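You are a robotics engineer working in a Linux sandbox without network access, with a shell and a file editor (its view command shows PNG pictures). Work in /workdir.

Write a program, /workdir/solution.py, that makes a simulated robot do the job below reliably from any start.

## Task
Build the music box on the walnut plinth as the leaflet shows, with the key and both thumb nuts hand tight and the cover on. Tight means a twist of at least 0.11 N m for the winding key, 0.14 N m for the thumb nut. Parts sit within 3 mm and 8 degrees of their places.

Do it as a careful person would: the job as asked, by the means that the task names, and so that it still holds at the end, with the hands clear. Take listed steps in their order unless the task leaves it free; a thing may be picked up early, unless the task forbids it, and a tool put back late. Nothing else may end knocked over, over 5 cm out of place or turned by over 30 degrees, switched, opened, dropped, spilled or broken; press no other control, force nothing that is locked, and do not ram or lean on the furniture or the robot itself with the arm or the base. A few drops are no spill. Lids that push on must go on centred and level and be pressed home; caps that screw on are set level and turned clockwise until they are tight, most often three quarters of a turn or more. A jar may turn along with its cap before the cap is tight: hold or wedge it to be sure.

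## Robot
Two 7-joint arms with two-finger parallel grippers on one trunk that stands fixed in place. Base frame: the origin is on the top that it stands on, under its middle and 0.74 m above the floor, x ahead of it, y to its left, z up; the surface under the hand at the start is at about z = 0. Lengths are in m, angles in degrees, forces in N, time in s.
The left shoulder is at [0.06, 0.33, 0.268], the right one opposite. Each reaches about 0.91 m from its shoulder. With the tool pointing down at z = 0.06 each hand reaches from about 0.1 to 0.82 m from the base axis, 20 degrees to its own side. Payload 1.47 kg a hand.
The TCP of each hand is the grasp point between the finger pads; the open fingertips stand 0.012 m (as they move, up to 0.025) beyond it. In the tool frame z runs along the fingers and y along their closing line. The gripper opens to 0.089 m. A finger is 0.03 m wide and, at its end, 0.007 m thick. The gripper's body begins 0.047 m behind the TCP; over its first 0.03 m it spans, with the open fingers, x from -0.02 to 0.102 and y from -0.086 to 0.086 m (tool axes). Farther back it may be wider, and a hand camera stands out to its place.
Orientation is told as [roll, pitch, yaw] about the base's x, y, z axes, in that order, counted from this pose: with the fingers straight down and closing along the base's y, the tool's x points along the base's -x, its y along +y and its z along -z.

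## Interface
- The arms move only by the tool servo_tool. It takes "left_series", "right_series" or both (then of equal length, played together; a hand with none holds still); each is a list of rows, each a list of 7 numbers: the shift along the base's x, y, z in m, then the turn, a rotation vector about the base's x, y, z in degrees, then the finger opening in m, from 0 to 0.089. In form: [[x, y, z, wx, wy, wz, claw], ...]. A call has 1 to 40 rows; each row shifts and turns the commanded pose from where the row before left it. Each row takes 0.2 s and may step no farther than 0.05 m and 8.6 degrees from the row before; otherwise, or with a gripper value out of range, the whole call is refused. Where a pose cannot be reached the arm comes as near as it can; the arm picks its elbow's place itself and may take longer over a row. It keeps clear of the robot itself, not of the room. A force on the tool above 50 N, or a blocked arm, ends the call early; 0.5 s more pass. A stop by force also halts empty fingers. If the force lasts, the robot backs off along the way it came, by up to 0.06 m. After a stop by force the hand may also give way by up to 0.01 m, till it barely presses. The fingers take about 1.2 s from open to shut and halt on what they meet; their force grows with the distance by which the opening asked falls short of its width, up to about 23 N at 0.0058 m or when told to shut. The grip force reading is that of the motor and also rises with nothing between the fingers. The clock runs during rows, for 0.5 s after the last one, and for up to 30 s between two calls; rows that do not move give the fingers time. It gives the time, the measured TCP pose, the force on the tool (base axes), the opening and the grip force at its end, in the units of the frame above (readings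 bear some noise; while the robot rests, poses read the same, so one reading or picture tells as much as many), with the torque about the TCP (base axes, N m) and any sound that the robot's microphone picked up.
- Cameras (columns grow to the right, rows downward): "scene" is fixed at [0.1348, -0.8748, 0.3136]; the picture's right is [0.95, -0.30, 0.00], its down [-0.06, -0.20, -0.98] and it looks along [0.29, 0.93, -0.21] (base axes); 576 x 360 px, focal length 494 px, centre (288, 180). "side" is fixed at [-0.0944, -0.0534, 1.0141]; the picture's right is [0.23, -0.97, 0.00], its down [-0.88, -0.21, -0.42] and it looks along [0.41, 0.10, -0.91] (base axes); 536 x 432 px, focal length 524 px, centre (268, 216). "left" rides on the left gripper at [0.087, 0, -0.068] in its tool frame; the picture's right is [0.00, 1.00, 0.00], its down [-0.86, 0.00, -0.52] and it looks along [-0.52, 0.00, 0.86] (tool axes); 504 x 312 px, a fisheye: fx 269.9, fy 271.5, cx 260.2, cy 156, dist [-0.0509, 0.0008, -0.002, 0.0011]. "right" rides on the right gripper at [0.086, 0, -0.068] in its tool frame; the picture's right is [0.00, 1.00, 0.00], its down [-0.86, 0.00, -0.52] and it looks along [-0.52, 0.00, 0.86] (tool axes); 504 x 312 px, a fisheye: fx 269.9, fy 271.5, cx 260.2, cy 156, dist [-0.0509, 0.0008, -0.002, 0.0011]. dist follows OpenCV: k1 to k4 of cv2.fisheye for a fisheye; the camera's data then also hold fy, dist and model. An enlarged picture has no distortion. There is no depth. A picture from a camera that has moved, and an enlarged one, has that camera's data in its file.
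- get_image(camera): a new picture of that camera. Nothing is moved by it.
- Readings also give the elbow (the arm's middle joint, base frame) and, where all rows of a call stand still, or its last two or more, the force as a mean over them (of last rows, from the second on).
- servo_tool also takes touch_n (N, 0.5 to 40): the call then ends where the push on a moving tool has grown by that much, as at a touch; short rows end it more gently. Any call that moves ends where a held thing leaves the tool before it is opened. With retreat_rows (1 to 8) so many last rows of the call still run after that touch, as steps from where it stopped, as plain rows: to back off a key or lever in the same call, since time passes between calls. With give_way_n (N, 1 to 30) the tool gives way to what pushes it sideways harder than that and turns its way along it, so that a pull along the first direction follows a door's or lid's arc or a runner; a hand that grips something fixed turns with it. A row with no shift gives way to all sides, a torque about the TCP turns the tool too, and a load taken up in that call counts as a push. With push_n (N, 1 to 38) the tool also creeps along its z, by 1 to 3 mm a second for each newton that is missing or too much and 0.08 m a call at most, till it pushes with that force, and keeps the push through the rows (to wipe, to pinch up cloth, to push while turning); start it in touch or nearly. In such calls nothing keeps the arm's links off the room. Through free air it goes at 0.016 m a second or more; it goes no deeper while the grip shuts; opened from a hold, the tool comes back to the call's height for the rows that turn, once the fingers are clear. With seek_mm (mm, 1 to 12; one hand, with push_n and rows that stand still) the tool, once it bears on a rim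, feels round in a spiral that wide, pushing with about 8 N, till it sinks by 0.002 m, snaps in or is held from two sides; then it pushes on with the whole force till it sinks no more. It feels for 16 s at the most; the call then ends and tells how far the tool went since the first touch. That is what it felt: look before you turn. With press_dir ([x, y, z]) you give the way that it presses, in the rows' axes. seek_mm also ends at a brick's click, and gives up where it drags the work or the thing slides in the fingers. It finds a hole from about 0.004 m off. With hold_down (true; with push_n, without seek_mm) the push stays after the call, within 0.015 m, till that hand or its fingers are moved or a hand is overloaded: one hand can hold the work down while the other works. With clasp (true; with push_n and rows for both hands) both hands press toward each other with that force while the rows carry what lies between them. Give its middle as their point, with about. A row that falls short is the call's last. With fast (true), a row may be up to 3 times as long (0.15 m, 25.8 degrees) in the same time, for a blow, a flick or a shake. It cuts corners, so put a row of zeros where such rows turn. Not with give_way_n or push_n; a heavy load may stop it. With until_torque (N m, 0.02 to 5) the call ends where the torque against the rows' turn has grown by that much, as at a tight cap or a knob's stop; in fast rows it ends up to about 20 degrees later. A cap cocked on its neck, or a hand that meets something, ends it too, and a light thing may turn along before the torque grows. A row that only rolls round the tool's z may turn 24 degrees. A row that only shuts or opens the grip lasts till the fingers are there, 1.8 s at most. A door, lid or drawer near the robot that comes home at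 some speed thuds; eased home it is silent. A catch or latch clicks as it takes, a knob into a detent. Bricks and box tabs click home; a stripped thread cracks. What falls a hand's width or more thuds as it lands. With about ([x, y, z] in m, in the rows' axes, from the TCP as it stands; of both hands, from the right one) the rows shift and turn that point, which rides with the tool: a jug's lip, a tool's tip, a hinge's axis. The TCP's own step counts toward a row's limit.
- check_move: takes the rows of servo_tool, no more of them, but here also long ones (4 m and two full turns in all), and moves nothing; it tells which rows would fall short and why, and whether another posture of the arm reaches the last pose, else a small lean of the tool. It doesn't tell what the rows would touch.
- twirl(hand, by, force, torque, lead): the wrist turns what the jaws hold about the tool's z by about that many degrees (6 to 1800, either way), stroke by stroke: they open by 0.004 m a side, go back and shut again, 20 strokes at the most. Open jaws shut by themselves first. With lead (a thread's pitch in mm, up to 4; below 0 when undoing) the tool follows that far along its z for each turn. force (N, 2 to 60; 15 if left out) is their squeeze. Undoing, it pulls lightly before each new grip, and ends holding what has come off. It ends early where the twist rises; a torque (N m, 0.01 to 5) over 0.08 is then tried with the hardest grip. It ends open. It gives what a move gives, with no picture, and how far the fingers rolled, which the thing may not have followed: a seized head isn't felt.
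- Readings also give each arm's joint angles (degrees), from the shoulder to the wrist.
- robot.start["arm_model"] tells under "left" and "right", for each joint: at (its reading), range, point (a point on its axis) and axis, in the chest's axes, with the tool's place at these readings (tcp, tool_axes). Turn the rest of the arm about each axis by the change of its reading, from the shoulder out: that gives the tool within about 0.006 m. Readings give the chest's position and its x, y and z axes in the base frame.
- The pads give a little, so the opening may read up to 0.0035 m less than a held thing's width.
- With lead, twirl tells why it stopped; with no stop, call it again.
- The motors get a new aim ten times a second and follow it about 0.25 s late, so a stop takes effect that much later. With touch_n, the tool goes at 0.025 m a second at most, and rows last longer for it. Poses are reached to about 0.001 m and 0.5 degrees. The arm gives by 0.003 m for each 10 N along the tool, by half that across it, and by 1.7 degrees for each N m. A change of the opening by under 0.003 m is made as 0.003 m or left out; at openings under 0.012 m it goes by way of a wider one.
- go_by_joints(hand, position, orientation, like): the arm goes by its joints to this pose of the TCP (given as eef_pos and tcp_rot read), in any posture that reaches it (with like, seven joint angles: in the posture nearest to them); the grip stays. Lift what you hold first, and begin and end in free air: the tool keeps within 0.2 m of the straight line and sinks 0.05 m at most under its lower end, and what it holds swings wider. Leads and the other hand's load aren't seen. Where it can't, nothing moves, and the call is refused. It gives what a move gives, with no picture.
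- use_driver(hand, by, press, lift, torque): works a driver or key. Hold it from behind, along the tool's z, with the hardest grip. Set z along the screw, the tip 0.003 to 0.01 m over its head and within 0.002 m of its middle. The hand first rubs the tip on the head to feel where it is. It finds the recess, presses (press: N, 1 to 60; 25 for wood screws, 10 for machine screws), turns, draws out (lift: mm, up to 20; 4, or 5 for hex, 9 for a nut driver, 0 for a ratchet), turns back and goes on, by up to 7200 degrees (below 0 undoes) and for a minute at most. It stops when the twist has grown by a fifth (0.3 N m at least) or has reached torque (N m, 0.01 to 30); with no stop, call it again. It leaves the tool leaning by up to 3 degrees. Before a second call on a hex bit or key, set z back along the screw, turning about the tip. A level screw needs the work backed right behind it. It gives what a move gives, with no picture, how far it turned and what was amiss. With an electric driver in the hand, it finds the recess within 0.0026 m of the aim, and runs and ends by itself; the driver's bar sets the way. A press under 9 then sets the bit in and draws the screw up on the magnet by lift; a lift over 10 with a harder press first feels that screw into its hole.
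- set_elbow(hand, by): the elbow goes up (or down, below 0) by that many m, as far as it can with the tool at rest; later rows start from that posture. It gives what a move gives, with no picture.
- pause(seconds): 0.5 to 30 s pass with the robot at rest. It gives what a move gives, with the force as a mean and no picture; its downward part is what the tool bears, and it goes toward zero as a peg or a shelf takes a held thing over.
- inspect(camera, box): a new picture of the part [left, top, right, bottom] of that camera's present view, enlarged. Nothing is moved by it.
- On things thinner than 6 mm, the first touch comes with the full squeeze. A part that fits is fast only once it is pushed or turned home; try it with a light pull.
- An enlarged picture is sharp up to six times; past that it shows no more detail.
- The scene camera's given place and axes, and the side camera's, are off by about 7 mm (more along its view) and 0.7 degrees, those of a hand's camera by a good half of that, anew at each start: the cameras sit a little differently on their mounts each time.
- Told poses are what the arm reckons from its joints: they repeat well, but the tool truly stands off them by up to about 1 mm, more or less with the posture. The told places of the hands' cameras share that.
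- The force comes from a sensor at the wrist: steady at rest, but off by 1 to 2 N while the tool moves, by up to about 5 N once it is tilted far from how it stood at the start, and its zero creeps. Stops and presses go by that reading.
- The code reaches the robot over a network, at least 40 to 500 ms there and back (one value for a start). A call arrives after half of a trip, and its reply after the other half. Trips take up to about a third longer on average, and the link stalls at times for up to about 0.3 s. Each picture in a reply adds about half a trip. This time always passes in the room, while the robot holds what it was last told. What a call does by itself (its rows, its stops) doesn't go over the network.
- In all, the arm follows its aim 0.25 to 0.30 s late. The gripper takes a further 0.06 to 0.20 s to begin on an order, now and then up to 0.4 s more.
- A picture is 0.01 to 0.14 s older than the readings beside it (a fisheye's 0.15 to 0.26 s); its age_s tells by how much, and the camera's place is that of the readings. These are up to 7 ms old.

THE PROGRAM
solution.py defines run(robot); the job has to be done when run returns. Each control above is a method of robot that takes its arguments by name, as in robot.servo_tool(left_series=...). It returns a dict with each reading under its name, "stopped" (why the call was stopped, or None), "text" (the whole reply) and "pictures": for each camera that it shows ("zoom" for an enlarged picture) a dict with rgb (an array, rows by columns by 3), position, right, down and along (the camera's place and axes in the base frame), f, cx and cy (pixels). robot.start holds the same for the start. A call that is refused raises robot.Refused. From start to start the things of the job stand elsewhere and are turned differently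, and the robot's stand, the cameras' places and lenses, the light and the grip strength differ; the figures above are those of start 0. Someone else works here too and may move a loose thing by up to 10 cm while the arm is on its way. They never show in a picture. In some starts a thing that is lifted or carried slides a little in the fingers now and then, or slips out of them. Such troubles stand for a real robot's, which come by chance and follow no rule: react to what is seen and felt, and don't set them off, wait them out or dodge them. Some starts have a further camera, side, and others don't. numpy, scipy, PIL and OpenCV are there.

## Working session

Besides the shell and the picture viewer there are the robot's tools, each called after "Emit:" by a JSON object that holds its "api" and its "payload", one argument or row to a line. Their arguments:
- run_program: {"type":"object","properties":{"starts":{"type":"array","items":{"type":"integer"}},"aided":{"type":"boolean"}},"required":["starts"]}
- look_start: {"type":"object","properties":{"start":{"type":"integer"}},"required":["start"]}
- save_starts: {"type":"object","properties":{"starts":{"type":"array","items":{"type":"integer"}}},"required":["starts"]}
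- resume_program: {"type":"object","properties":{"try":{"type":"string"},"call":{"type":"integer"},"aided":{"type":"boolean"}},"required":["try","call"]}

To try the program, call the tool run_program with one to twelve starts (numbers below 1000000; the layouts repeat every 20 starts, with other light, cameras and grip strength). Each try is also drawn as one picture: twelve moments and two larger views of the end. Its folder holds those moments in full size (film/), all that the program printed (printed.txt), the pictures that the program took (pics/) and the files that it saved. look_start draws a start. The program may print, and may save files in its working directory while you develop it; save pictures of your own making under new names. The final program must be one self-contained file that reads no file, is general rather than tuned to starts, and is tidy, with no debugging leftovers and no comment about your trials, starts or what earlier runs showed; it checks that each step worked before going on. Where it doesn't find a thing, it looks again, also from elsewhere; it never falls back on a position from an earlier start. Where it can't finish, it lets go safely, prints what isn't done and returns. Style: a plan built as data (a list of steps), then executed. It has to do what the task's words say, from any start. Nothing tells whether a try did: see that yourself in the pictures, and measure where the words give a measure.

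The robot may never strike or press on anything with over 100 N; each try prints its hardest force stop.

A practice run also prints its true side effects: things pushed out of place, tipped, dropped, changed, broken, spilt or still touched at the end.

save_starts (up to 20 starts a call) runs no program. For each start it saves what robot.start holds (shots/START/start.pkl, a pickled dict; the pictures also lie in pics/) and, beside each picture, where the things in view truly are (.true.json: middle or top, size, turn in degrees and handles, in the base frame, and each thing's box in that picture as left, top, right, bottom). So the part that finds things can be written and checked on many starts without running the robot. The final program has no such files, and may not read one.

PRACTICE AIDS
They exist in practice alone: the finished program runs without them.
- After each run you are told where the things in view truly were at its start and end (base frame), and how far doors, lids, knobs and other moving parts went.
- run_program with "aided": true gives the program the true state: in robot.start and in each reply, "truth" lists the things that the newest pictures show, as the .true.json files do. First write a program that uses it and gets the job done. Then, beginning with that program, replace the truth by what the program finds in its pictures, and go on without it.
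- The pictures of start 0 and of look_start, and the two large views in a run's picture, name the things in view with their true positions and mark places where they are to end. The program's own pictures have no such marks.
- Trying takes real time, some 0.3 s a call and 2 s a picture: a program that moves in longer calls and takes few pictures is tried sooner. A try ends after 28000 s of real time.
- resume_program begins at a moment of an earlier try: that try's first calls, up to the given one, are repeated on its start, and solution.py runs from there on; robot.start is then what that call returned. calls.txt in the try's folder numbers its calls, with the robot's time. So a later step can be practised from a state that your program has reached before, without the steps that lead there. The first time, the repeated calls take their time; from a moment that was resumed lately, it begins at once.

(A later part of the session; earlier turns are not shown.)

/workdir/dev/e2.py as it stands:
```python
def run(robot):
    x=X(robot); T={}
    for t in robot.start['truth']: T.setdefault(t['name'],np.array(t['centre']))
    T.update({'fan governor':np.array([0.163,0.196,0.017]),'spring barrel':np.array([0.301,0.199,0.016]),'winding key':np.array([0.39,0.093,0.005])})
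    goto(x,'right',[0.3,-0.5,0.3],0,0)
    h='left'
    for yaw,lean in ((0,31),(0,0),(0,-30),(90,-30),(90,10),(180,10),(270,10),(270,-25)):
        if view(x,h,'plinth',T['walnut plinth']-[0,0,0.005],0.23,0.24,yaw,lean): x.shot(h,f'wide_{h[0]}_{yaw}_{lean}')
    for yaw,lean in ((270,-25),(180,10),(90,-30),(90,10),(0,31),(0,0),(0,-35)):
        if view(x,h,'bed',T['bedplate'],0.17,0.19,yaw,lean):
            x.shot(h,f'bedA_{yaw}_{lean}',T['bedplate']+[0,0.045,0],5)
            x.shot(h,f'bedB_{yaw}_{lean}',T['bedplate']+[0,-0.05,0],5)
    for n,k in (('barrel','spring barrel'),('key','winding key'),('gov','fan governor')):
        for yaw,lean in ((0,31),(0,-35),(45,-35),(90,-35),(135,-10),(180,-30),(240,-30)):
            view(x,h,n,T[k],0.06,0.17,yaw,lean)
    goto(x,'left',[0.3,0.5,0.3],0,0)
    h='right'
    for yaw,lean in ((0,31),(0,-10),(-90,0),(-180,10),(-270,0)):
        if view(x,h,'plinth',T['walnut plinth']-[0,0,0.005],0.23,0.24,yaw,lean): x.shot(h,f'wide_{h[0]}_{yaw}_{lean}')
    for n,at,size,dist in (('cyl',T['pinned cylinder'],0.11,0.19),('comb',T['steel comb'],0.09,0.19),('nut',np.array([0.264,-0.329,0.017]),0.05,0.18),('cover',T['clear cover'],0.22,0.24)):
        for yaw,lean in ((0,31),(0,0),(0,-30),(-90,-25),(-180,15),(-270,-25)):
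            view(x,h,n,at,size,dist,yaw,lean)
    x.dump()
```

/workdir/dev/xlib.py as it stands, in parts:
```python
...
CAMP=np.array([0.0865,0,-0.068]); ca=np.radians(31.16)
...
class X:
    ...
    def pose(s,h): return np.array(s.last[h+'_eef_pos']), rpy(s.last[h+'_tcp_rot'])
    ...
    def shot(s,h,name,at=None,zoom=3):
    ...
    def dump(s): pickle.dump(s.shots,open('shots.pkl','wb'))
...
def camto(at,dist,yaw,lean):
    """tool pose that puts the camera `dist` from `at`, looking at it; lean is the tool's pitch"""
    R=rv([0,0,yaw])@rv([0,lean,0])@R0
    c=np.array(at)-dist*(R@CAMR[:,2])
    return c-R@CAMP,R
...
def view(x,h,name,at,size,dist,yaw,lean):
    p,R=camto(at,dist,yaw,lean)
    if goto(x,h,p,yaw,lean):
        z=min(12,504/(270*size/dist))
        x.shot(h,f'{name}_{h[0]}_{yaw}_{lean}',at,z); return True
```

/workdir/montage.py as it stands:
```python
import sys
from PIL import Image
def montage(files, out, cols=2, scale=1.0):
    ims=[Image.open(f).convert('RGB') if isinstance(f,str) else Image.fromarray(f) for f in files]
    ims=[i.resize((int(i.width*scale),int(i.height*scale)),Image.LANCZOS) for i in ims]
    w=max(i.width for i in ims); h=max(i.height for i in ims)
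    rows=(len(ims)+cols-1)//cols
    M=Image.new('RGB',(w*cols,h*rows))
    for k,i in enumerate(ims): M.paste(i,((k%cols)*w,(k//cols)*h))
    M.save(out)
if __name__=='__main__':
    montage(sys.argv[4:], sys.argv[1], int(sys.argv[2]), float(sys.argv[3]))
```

View /tmp/m1.png

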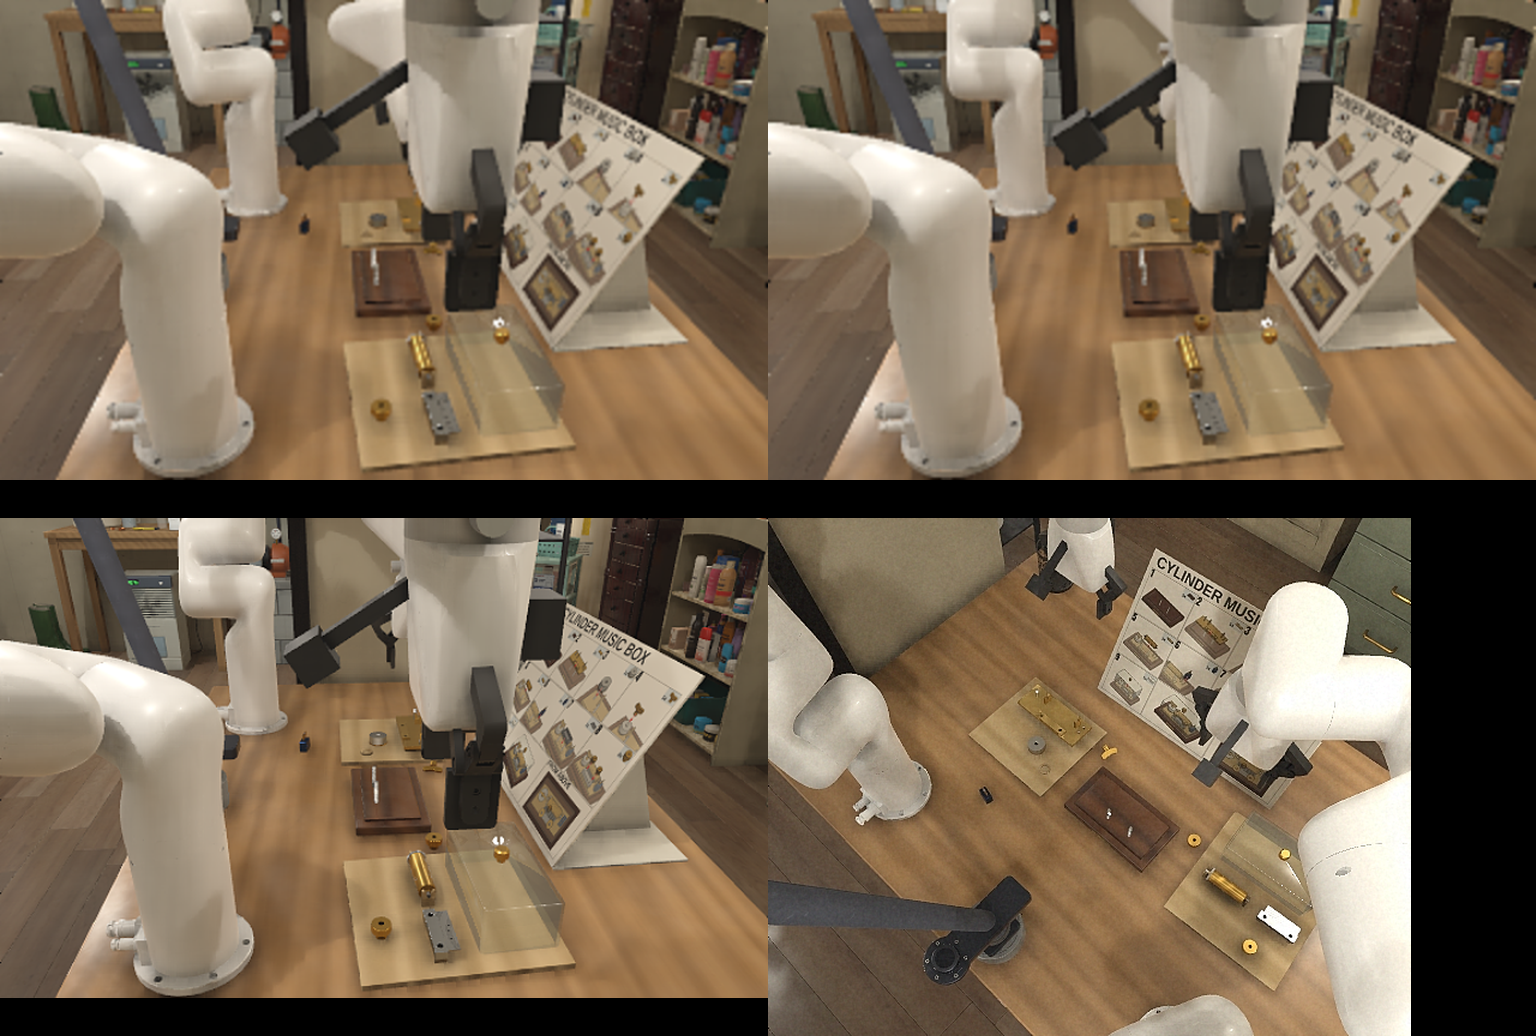

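View /tmp/m2.png

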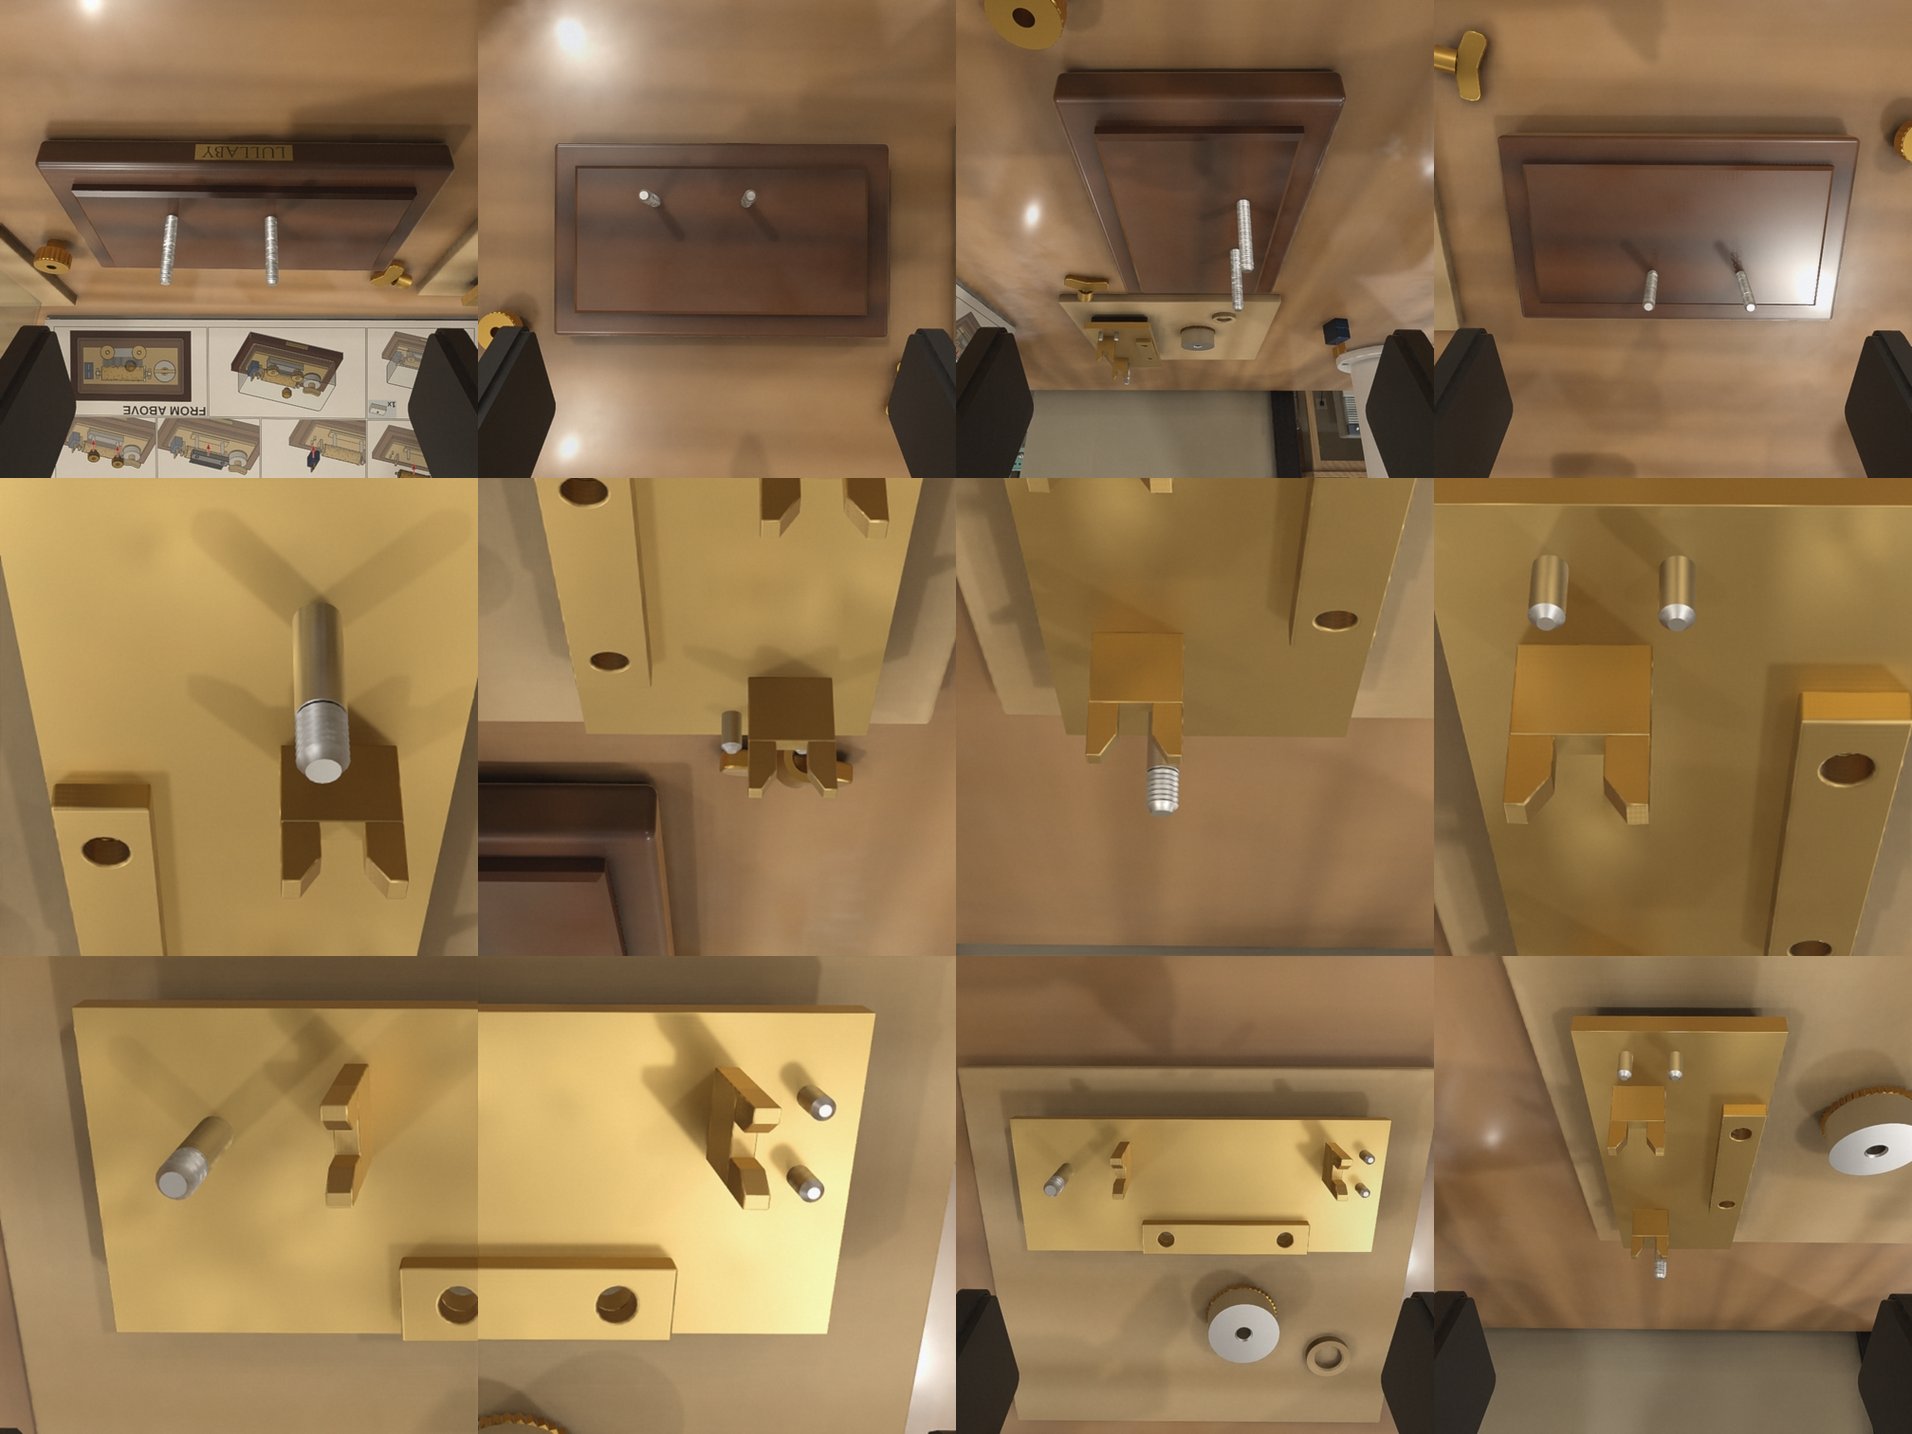

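```bash
cd /workdir; python3 - <<'E'
s=open('dev/xlib.py').read()
s=s.replace("""    p,R=camto(at,dist,yaw,lean)
""","""    p,R=camto(at,dist,yaw,lean)
    L=[t for t in x.r.start['truth'] if 'leaflet' in t['name']][0]['centre']
    for q,rad in ((p,0.06),(p-0.1*R[:,2],0.09),(p-0.2*R[:,2],0.12),(p-0.28*R[:,2],0.12),(p+R@CAMP,0.03)):
        if q[0]+rad>L[0]-0.1+0.7*q[2] and abs(q[1]-L[1])<0.21+rad and q[2]-rad<0.27:
            print('leaflet',name,yaw,lean); return
""")
open('dev/xlib.py','w').write(s)
s=open('dev/e2.py').read()
s=s.replace("def run(robot):\n    x=X(robot); T={}","def run(robot):\n    x=X(robot)\n    try: main(x,robot)\n    finally: x.dump()\ndef main(x,robot):\n    T={}")
s=s.replace("(0,31),(0,0),(0,-35)):\n        if view(x,h,'bed'","(0,0),(0,-35)):\n        if view(x,h,'bed'")
open('dev/e2.py','w').write(s)
E
cat dev/xlib.py dev/e2.py > solution.py
```

```text
(no output)
```

Emit:
{"api": "run_program", "payload": {
  "starts": [15],
  "aided": true
}}

```text
start 15: the program ran to its end; ended at 74 s after 57 calls; force stops 0; side effects: none; picture: runs/005_start15/film.png
truly, at the start (base frame, m): walnut plinth middle [0.3, -0.02, 0.03], turned -90.0 degrees; bedplate middle [0.373, 0.22, 0.032], turned -90.0 degrees; spring barrel middle [0.301, 0.199, 0.016], turned -13.0 degrees; pinned cylinder middle [0.322, -0.24, 0.024], turned -87.0 degrees; fan governor middle [0.163, 0.196, 0.017], turned -13.0 degrees; steel comb middle [0.329, -0.343, 0.021], turned -87.0 degrees; clear cover middle [0.409, -0.28, 0.047], turned -87.0 degrees; winding key middle [0.39, 0.093, 0.005], turned -15.0 degrees; thumb nut middle [0.353, -0.147, 0.009], turned 67.0 degrees; thumb nut middle [0.264, -0.329, 0.017], turned -87.0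 degrees; movement board middle [0.325, 0.22, 0.009], turned -90.0 degrees; music box leaflet middle [0.59, 0.0, 0.133], turned -88.0 degrees; cover board middle [0.347, -0.284, 0.016], turned -87.0 degrees; pen pot middle [0.65, 0.48, 0.049], turned -70.0 degrees
truly, at the end (base frame, m): walnut plinth middle [0.3, -0.02, 0.03], turned -90.0 degrees; bedplate middle [0.373, 0.22, 0.032], turned -90.0 degrees; spring barrel middle [0.301, 0.199, 0.016], turned -13.0 degrees; pinned cylinder middle [0.322, -0.24, 0.024], turned -87.0 degrees; fan governor middle [0.163, 0.196, 0.017], turned -13.0 degrees; steel comb middle [0.329, -0.343, 0.021], turned -87.0 degrees; clear cover middle [0.409, -0.28, 0.047], turned -87.0 degrees; winding key middle [0.39, 0.093, 0.005], turned -15.0 degrees; thumb nut middle [0.353, -0.147, 0.009], turned 67.0 degrees; thumb nut middle [0.264, -0.329, 0.017], turned -87.0 degrees; movement board middle [0.325, 0.22, 0.009], turned -90.0 degrees; music box leaflet middle [0.59, 0.0, 0.133], turned -88.0 degrees; cover board middle [0.347, -0.284, 0.016], turned -87.0 degrees; pen pot middle [0.65, 0.48, 0.049], turned -70.0 degrees; tape measure middle [0.65, -0.52, 0.033], turned -65.0 degrees
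STOPPED stopped in row 4 (left hand): the arm was blocked (forearm on something outside); the commanded pose is now the measured one
```

```bash
cd /workdir; ls runs/$(ls runs | tail -1) | tr '\n' ' '
```

```text
bedA_180_10.png bedA_270_-25.png bedB_180_10.png bedB_270_-25.png bed_l_180_10.png bed_l_270_-25.png calls.txt film film.png pics plinth_l_0_-30.png plinth_l_0_0.png plinth_l_0_31.png plinth_l_180_10.png plinth_l_270_-25.png plinth_l_270_10.png plinth_l_90_-30.png plinth_l_90_10.png printed.txt shots.pkl solution.py wide_l_0_-30.png wide_l_0_0.png wide_l_0_31.png wide_l_180_10.png wide_l_270_-25.png wide_l_270_10.png wide_l_90_-30.png wide_l_90_10.png 
```

```bash
cd /workdir; tail -5 runs/005_start15/calls.txt; cat runs/005_start15/printed.txt; python3 - <<'E'
import pickle, numpy as np
for p in pickle.load(open('runs/005_start15/shots.pkl','rb')): print(p['name'],p['tcp'][0],p['joints'])
E
cat > dev/e3.py <<'E'
def run(robot):
    print(robot.start['text'])
    x=X(robot)
    for c in ('side','scene'):
        r=robot.get_image(camera=c); Image.fromarray(r['pictures'][c]['rgb']).save(c+'.png')
    x.shot('left','wide',x.pose('left')[0]+[0,0,-0.1],1)
    x.shot('right','wider',x.pose('right')[0]+[0,0,-0.1],1)
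E
cat dev/xlib.py dev/e3.py > solution.py
```

```text
53 69.3 s inspect
54 70.0 s inspect
55 70.7 s inspect
56 71.4 s check_move
57 73.8 s servo_tool
STOPPED stopped in row 4 (left hand): the arm was blocked (forearm on something outside); the commanded pose is now the measured one
plinth_l_0_31 [ 0.3383 -0.0194  0.1628] [81.4, 24.2, -46.5, 104.7, 33.5, 87.8, -157.0]
wide_l_0_31 [ 0.3383 -0.0194  0.1628] [81.4, 24.2, -46.5, 104.7, 33.5, 87.8, -157.0]
plinth_l_0_0 [ 0.2619 -0.0198  0.1621] [101.4, -10.0, -40.7, 136.7, -8.0, 51.1, -113.4]
wide_l_0_0 [ 0.2619 -0.0198  0.1621] [101.4, -10.0, -40.7, 136.7, -8.0, 51.1, -113.4]
plinth_l_0_-30 [ 0.1987 -0.0204  0.1251] [99.4, -9.8, -17.8, 148.7, -47.6, 47.0, -63.1]
wide_l_0_-30 [ 0.1987 -0.0204  0.1251] [99.4, -9.8, -17.8, 148.7, -47.6, 47.0, -63.1]
plinth_l_90_-30 [ 0.2995 -0.1206  0.1251] [85.6, 39.2, -25.3, 82.2, 1.9, 88.4, -28.8]
wide_l_90_-30 [ 0.2995 -0.1206  0.1251] [85.6, 39.2, -25.3, 82.2, 1.9, 88.4, -28.8]
plinth_l_90_10 [ 0.3    -0.0334  0.1672] [83.6, -8.1, -28.9, 137.9, 3.0, 41.3, -37.6]
wide_l_90_10 [ 0.3    -0.0334  0.1672] [83.6, -8.1, -28.9, 137.9, 3.0, 41.3, -37.6]
plinth_l_180_10 [ 0.3133 -0.0202  0.1669] [73.7, -6.2, -16.0, 135.7, -14.2, 45.9, 67.2]
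wide_l_180_10 [ 0.3133 -0.0202  0.1669] [73.7, -6.2, -16.0, 135.7, -14.2, 45.9, 67.2]
plinth_l_270_10 [ 0.3004 -0.0068  0.1673] [67.8, -0.1, -10.5, 126.3, -6.3, 62.4, 150.7]
wide_l_270_10 [ 0.3004 -0.0068  0.1673] [67.8, -0.1, -10.5, 126.3, -6.3, 62.4, 150.7]
plinth_l_270_-25 [0.2996 0.072  0.1333] [72.8, -28.3, -36.3, 163.7, 8.0, 24.2, 121.0]
wide_l_270_-25 [0.2996 0.072  0.1333] [72.8, -28.3, -36.3, 163.7, 8.0, 24.2, 121.0]
bed_l_270_-25 [0.3725 0.2708 0.1125] [55.8, -34.0, -63.1, 158.3, -7.8, 40.1, 93.8]
bedA_270_-25 [0.3725 0.2708 0.1125] [55.8, -34.0, -63.1, 158.3, -7.8, 40.1, 93.8]
bedB_270_-25 [0.3725 0.2708 0.1125] [55.8, -34.0, -63.1, 158.3, -7.8, 40.1, 93.8]
bed_l_180_10 [0.369  0.2201 0.1278] [67.0, -35.6, -48.7, 159.1, -44.2, 45.2, 53.6]
bedA_180_10 [0.369  0.2201 0.1278] [67.0, -35.6, -48.7, 159.1, -44.2, 45.2, 53.6]
bedB_180_10 [0.369  0.2201 0.1278] [67.0, -35.6, -48.7, 159.1, -44.2, 45.2, 53.6]
```

Emit:
{"api": "resume_program", "payload": {
  "try": "005_start15",
  "call": 57
}}

```text
start 15: the program ran to its end; ended at 76 s after 4 calls; force stops 0; side effects: none; picture: runs/006_start15/film.png
truly, at the start (base frame, m): walnut plinth middle [0.3, -0.02, 0.03], turned -90.0 degrees; bedplate middle [0.373, 0.22, 0.032], turned -90.0 degrees; spring barrel middle [0.301, 0.199, 0.016], turned -13.0 degrees; pinned cylinder middle [0.322, -0.24, 0.024], turned -87.0 degrees; fan governor middle [0.163, 0.196, 0.017], turned -13.0 degrees; steel comb middle [0.329, -0.343, 0.021], turned -87.0 degrees; clear cover middle [0.409, -0.28, 0.047], turned -87.0 degrees; winding key middle [0.39, 0.093, 0.005], turned -15.0 degrees; thumb nut middle [0.353, -0.147, 0.009], turned 67.0 degrees; thumb nut middle [0.264, -0.329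, 0.017], turned -87.0 degrees; movement board middle [0.325, 0.22, 0.009], turned -90.0 degrees; music box leaflet middle [0.59, 0.0, 0.133], turned -88.0 degrees; cover board middle [0.347, -0.284, 0.016], turned -87.0 degrees; pen pot middle [0.65, 0.48, 0.049], turned -70.0 degrees
truly, at the end (base frame, m): walnut plinth middle [0.3, -0.02, 0.03], turned -90.0 degrees; bedplate middle [0.373, 0.22, 0.032], turned -90.0 degrees; spring barrel middle [0.301, 0.199, 0.016], turned -13.0 degrees; pinned cylinder middle [0.322, -0.24, 0.024], turned -87.0 degrees; fan governor middle [0.163, 0.196, 0.017], turned -13.0 degrees; steel comb middle [0.329, -0.343, 0.021], turned -87.0 degrees; clear cover middle [0.409, -0.28, 0.047], turned -87.0 degrees; winding key middle [0.39, 0.093, 0.005], turned -15.0 degrees; thumb nut middle [0.353, -0.147, 0.009], turned 67.0 degrees; thumb nut middle [0.264, -0.329, 0.017], turned -87.0 degrees; movement board middle [0.325, 0.22, 0.009], turned -90.0 degrees; music box leaflet middle [0.59, 0.0, 0.133], turned -88.0 degrees; cover board middle [0.347, -0.284, 0.016], turned -87.0 degrees; pen pot middle [0.65, 0.48, 0.049], turned -70.0 degrees; tape measure middle [0.65, -0.52, 0.033], turned -65.0 degrees
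time_s: 73.8
left_eef_pos: [0.3687, 0.2189, 0.1689]
left_tcp_rot: [0.1, 9.4, 177.8]
left_force: [0.1, 0.0, -0.1]
left_wrist_torque: [0.01, 0.01, 0.01]
left_grip_width: 0.0888
left_grasp_force: 0.1
left_joint angles: [64.9, -40.6, -42.5, 155.7, -38.4, 53.7, 48.4]
left_elbow: [0.0241, 0.491, 0.5158]
right_eef_pos: [0.2999, -0.4997, 0.2998]
right_tcp_rot: [-0.2, -0.1, 0.1]
right_force: [0.2, 0.0, -0.1]
right_wrist_torque: [0.0, 0.03, 0.01]
right_grip_width: 0.0888
right_grasp_force: 0.1
right_joint angles: [45.6, -69.1, -44.5, 133.0, -42.6, 104.1, -166.4]
right_elbow: [-0.0959, -0.5421, 0.4079]
left joints allow a turn about the tool's z of: [250.0, -200.0]
the left forearm leant on something, up to 37 N
chest position: [-0.0001, -0.0001, 0.2679]
chest axes: [[1.0, 0.0, 0.0], [0.0, 1.0, 0.0], [0.0, 0.0, 1.0]]
stops so far: 1
stopped in row 4 (left hand): the arm was blocked (forearm on something outside); the commanded pose is now the measured one
```

```bash
cd /workdir/runs/006_start15; python3 ../../montage.py /tmp/m1.png 2 1.3 side.png scene.png wide.png wider.png
```

```text
(no output)
```

View /tmp/m1.png

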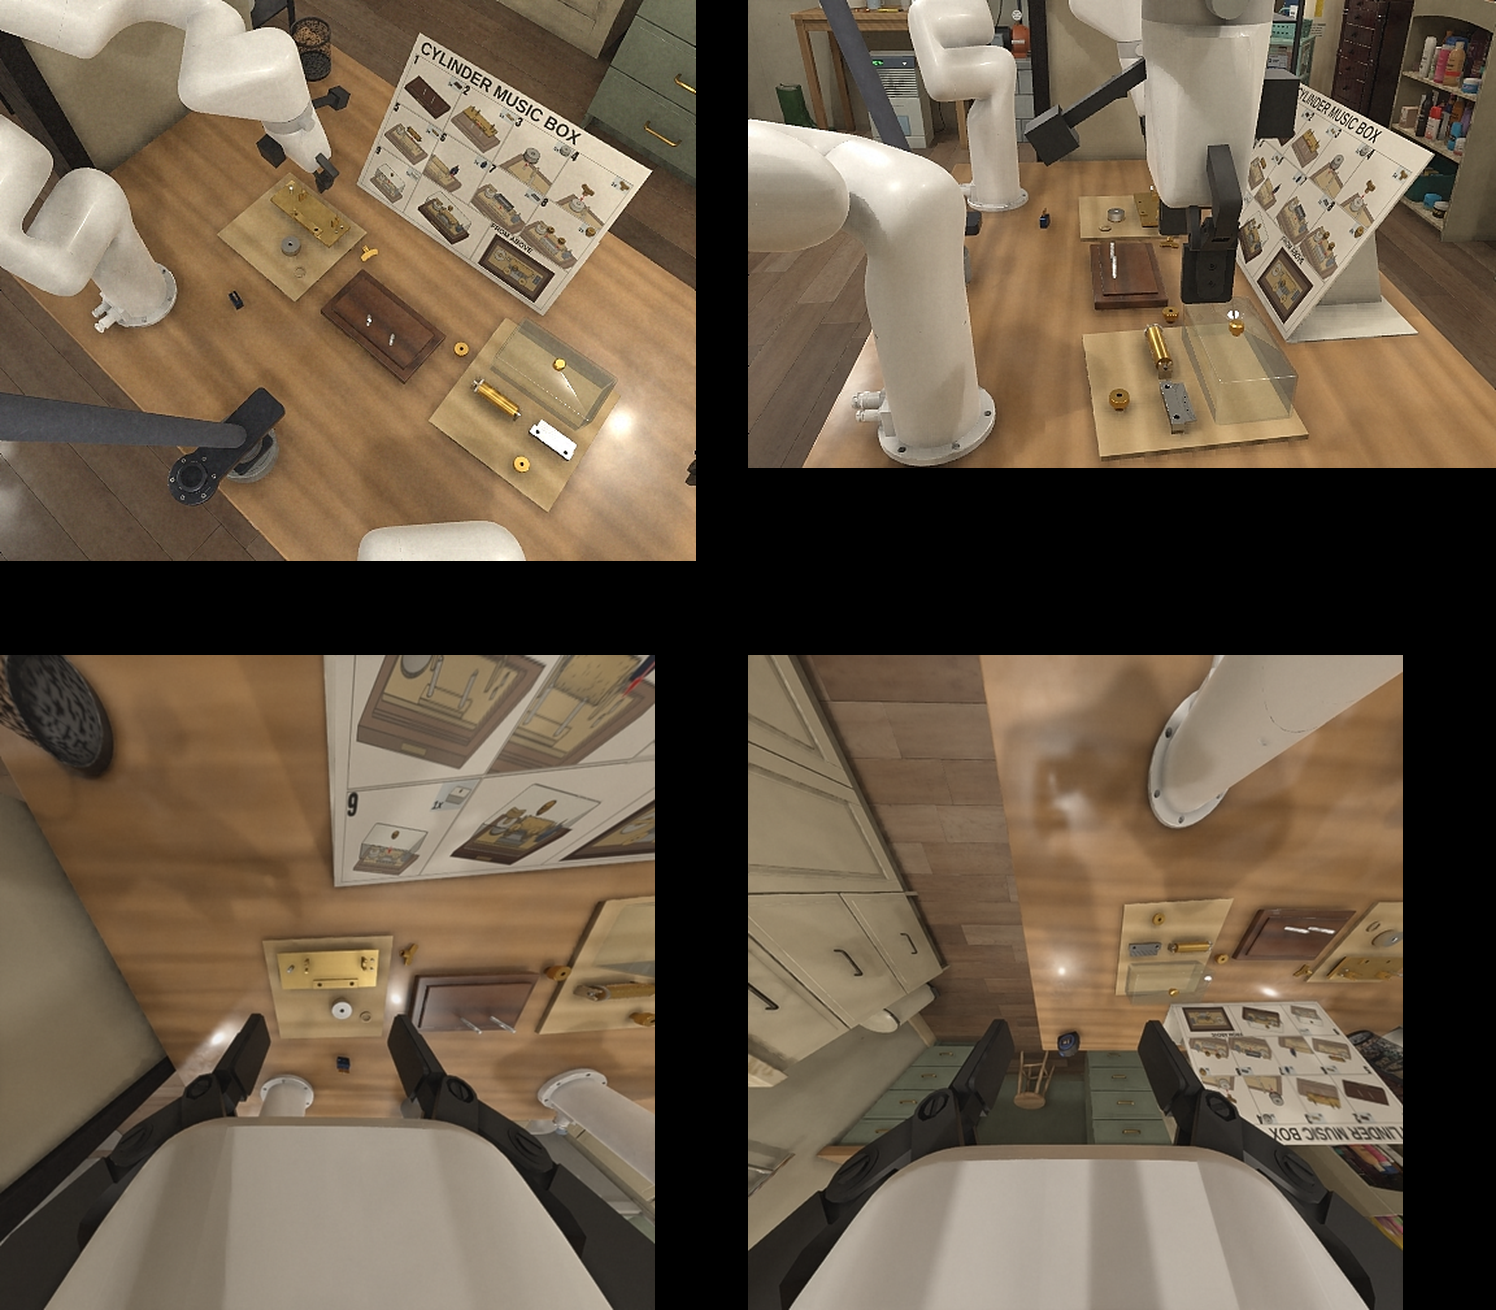

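```bash
cd /workdir; cat > /tmp/k.py <<'E'
import pickle, numpy as np, cv2, json
from scipy.spatial.transform import Rotation as Rot
from montage import montage
np.set_printoptions(precision=4,suppress=True,linewidth=150)
def frames(m,q):
    T=np.eye(4); out=[]
    for a,p,d in zip(m['axis'],m['point'],np.array(q)-m['at']):
        a=np.array(a)/np.linalg.norm(a); R=Rot.from_rotvec(a*d,degrees=True).as_matrix(); E=np.eye(4); E[:3,:3]=R; E[:3,3]=p-R@p
        T=T@E; out.append(T)
    return out
d=pickle.load(open('shots/15/start.pkl','rb'))
for h in('left','right'):
    m=d['arm_model'][h]; F=frames(m,np.zeros(7))
    print(h,m['range'])
    for i in range(7): print(i+1,F[i][:3,:3]@m['point'][i]+F[i][:3,3],F[i][:3,:3]@m['axis'][i])
    print(F[6][:3,:3]@m['tcp']+F[6][:3,3]); print(F[6][:3,:3]@np.array(m['tool_axes']).T)
m=d['arm_model']['left']
for p in pickle.load(open('runs/005_start15/shots.pkl','rb'))[::3]:
    F=frames(m,p['joints']); print(F[6][:3,:3]@m['tcp']+F[6][:3,3]+d['chest position']-p['tcp'][0])
ims=[]
for s,c in ((3,'side'),(13,'side'),(10,'side'),(16,'scene'),(6,'scene'),(12,'scene')):
    d=pickle.load(open(f'shots/{s}/start.pkl','rb')); P=d['pictures'][c]; im=cv2.resize(P['rgb'],None,fx=1.3,fy=1.3)
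    def pr(X):
        v=np.array(X)-P['position']; z=v@P['along']; return (int(1.3*(P['cx']+P['f']*(v@P['right'])/z)),int(1.3*(P['cy']+P['f']*(v@P['down'])/z)))
    for h in('left','right'):
        m=d['arm_model'][h]; pts=np.array(m['point']+[m['tcp']])+d['chest position']
        for i in range(7):
            cv2.line(im,pr(pts[i]),pr(pts[i+1]),(255,0,0),1)
            if i in(1,3,5): cv2.line(im,pr(pts[i]),pr(pts[i]+0.13*np.array(m['axis'][i])),(0,160,0),2); cv2.line(im,pr(pts[i]),pr(pts[i]-0.13*np.array(m['axis'][i])),(0,0,255),2)
    ims.append(im)
montage(ims,'/tmp/m1.png',3,0.9)
E
PYTHONPATH=. python3 /tmp/k.py
```

```text
Traceback (most recent call last):
  File "/tmp/k.py", line 1, in <module>
    import pickle, numpy as np, cv2, json
ModuleNotFoundError: No module named 'cv2'
```

View /tmp/m1.png

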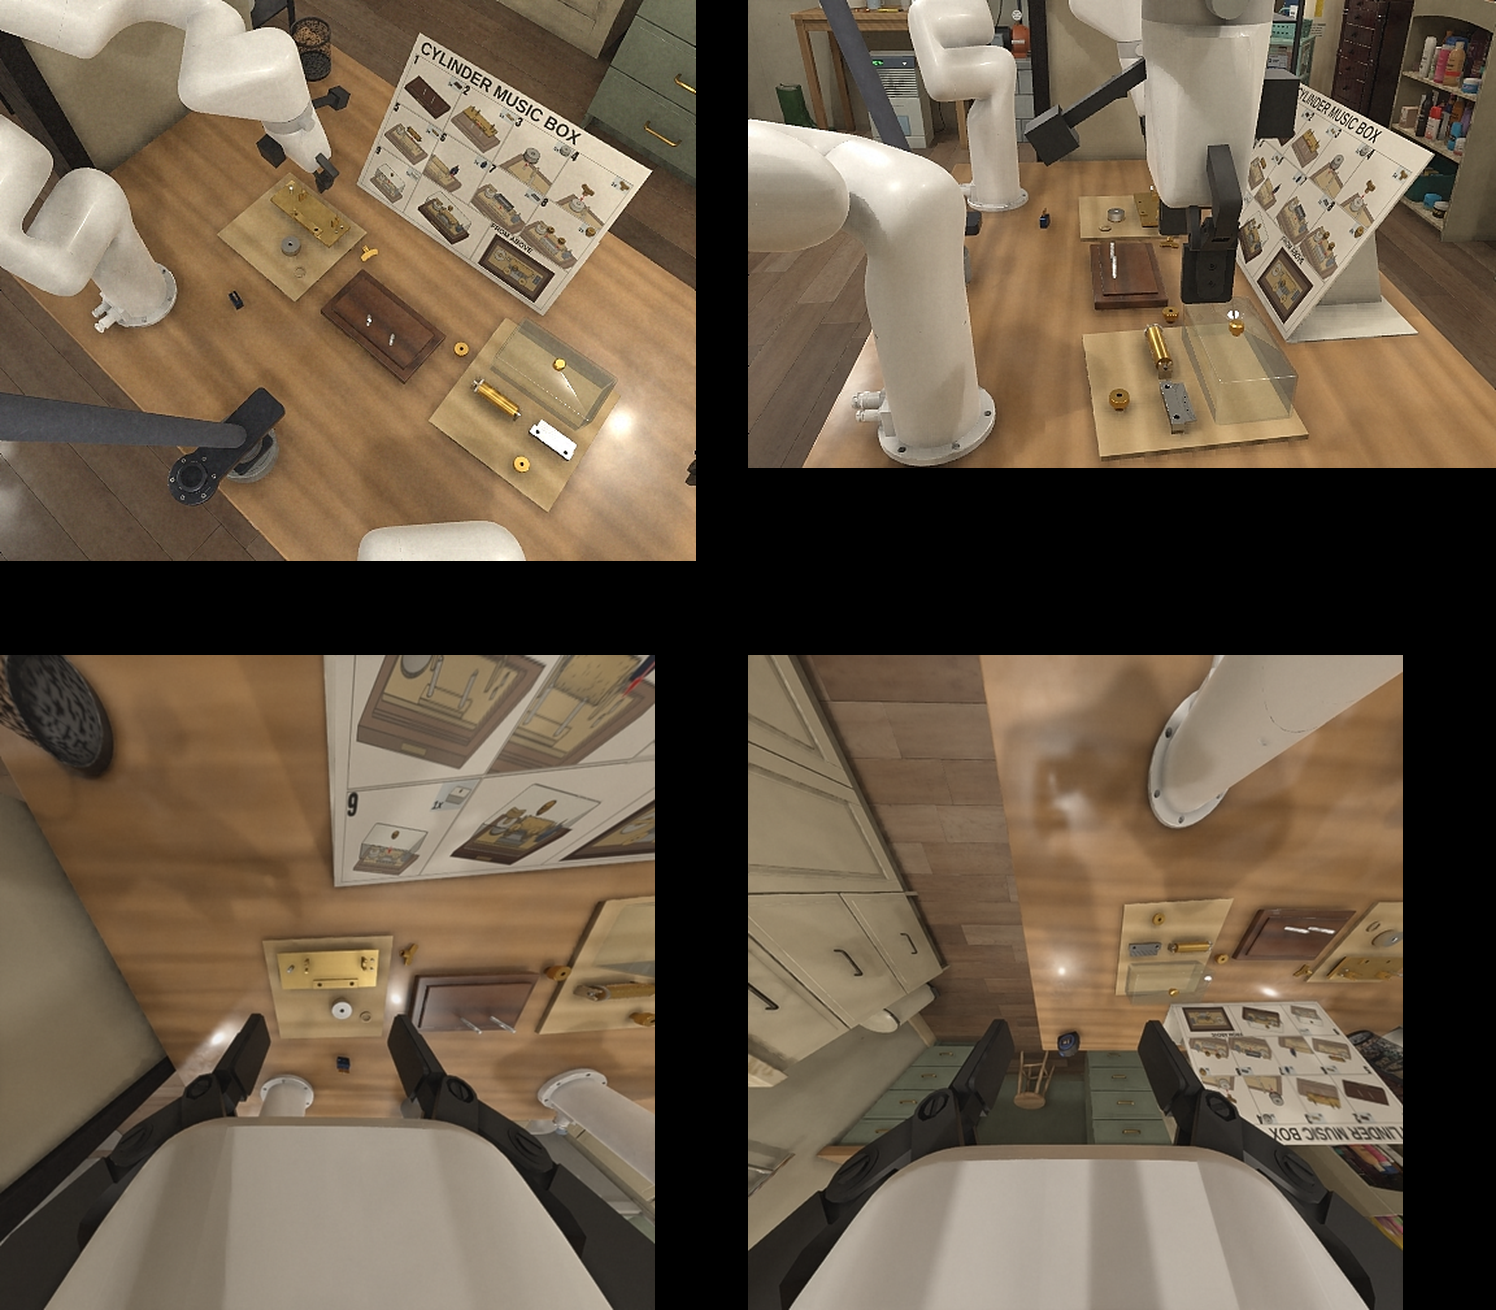

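```bash
cd /workdir; echo $PYTHONPATH; cp /tmp/k.py k.py; python3 k.py && rm k.py
```

```text
left [[-175.0, 175.0], [-116.0, 118.0], [-175.0, 175.0], [-3.0, 181.0], [-175.0, 175.0], [-95.0, 178.0], [-175.0, 175.0]]
1 [0.06 0.33 0.  ] [ 0.  0. -1.]
2 [0.06 0.33 0.  ] [0.0001 1.     0.    ]
3 [0.0601 0.33   0.293 ] [-0.0001 -0.     -1.    ]
4 [0.1126 0.33   0.293 ] [-0.  1.  0.]
5 [0.0351 0.33   0.6355] [-0.  0. -1.]
6 [0.0351 0.33   0.6355] [-0.0001  1.      0.    ]
7 [-0.041   0.33    0.7325] [-0.0001  0.0001 -1.    ]
[-0.0409  0.33    0.8823]
[[-1.      0.      0.0001]
 [-0.     -1.     -0.0001]
 [ 0.0001 -0.0001  1.    ]]
right [[-175.0, 175.0], [-116.0, 118.0], [-175.0, 175.0], [-3.0, 181.0], [-175.0, 175.0], [-95.0, 178.0], [-175.0, 175.0]]
1 [ 0.06 -0.33  0.  ] [0. 0. 1.]
2 [ 0.06 -0.33  0.  ] [-0.  1. -0.]
3 [ 0.06  -0.33   0.293] [ 0.0001 -0.      1.    ]
4 [ 0.1125 -0.33    0.2931] [-0.0001  1.      0.    ]
5 [ 0.035  -0.33    0.6356] [-0.0001 -0.      1.    ]
6 [ 0.035  -0.33    0.6356] [-0.  1.  0.]
7 [-0.041  -0.33    0.7327] [ 0.0001 -0.0001  1.    ]
[-0.0411 -0.33    0.8825]
[[-1.      0.      0.0001]
 [-0.     -1.     -0.0001]
 [ 0.0001 -0.0001  1.    ]]
[-0.0003 -0.0006 -0.0003]
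[ 0.0002 -0.0002 -0.0002]
[ 0.0006 -0.0002  0.0004]
[-0.0004 -0.     -0.0005]
[-0.0004 -0.0001 -0.0006]
[ 0.0005 -0.0002  0.0003]
[ 0.0003  0.0003 -0.    ]
[ 0.     -0.0006  0.0001]
```

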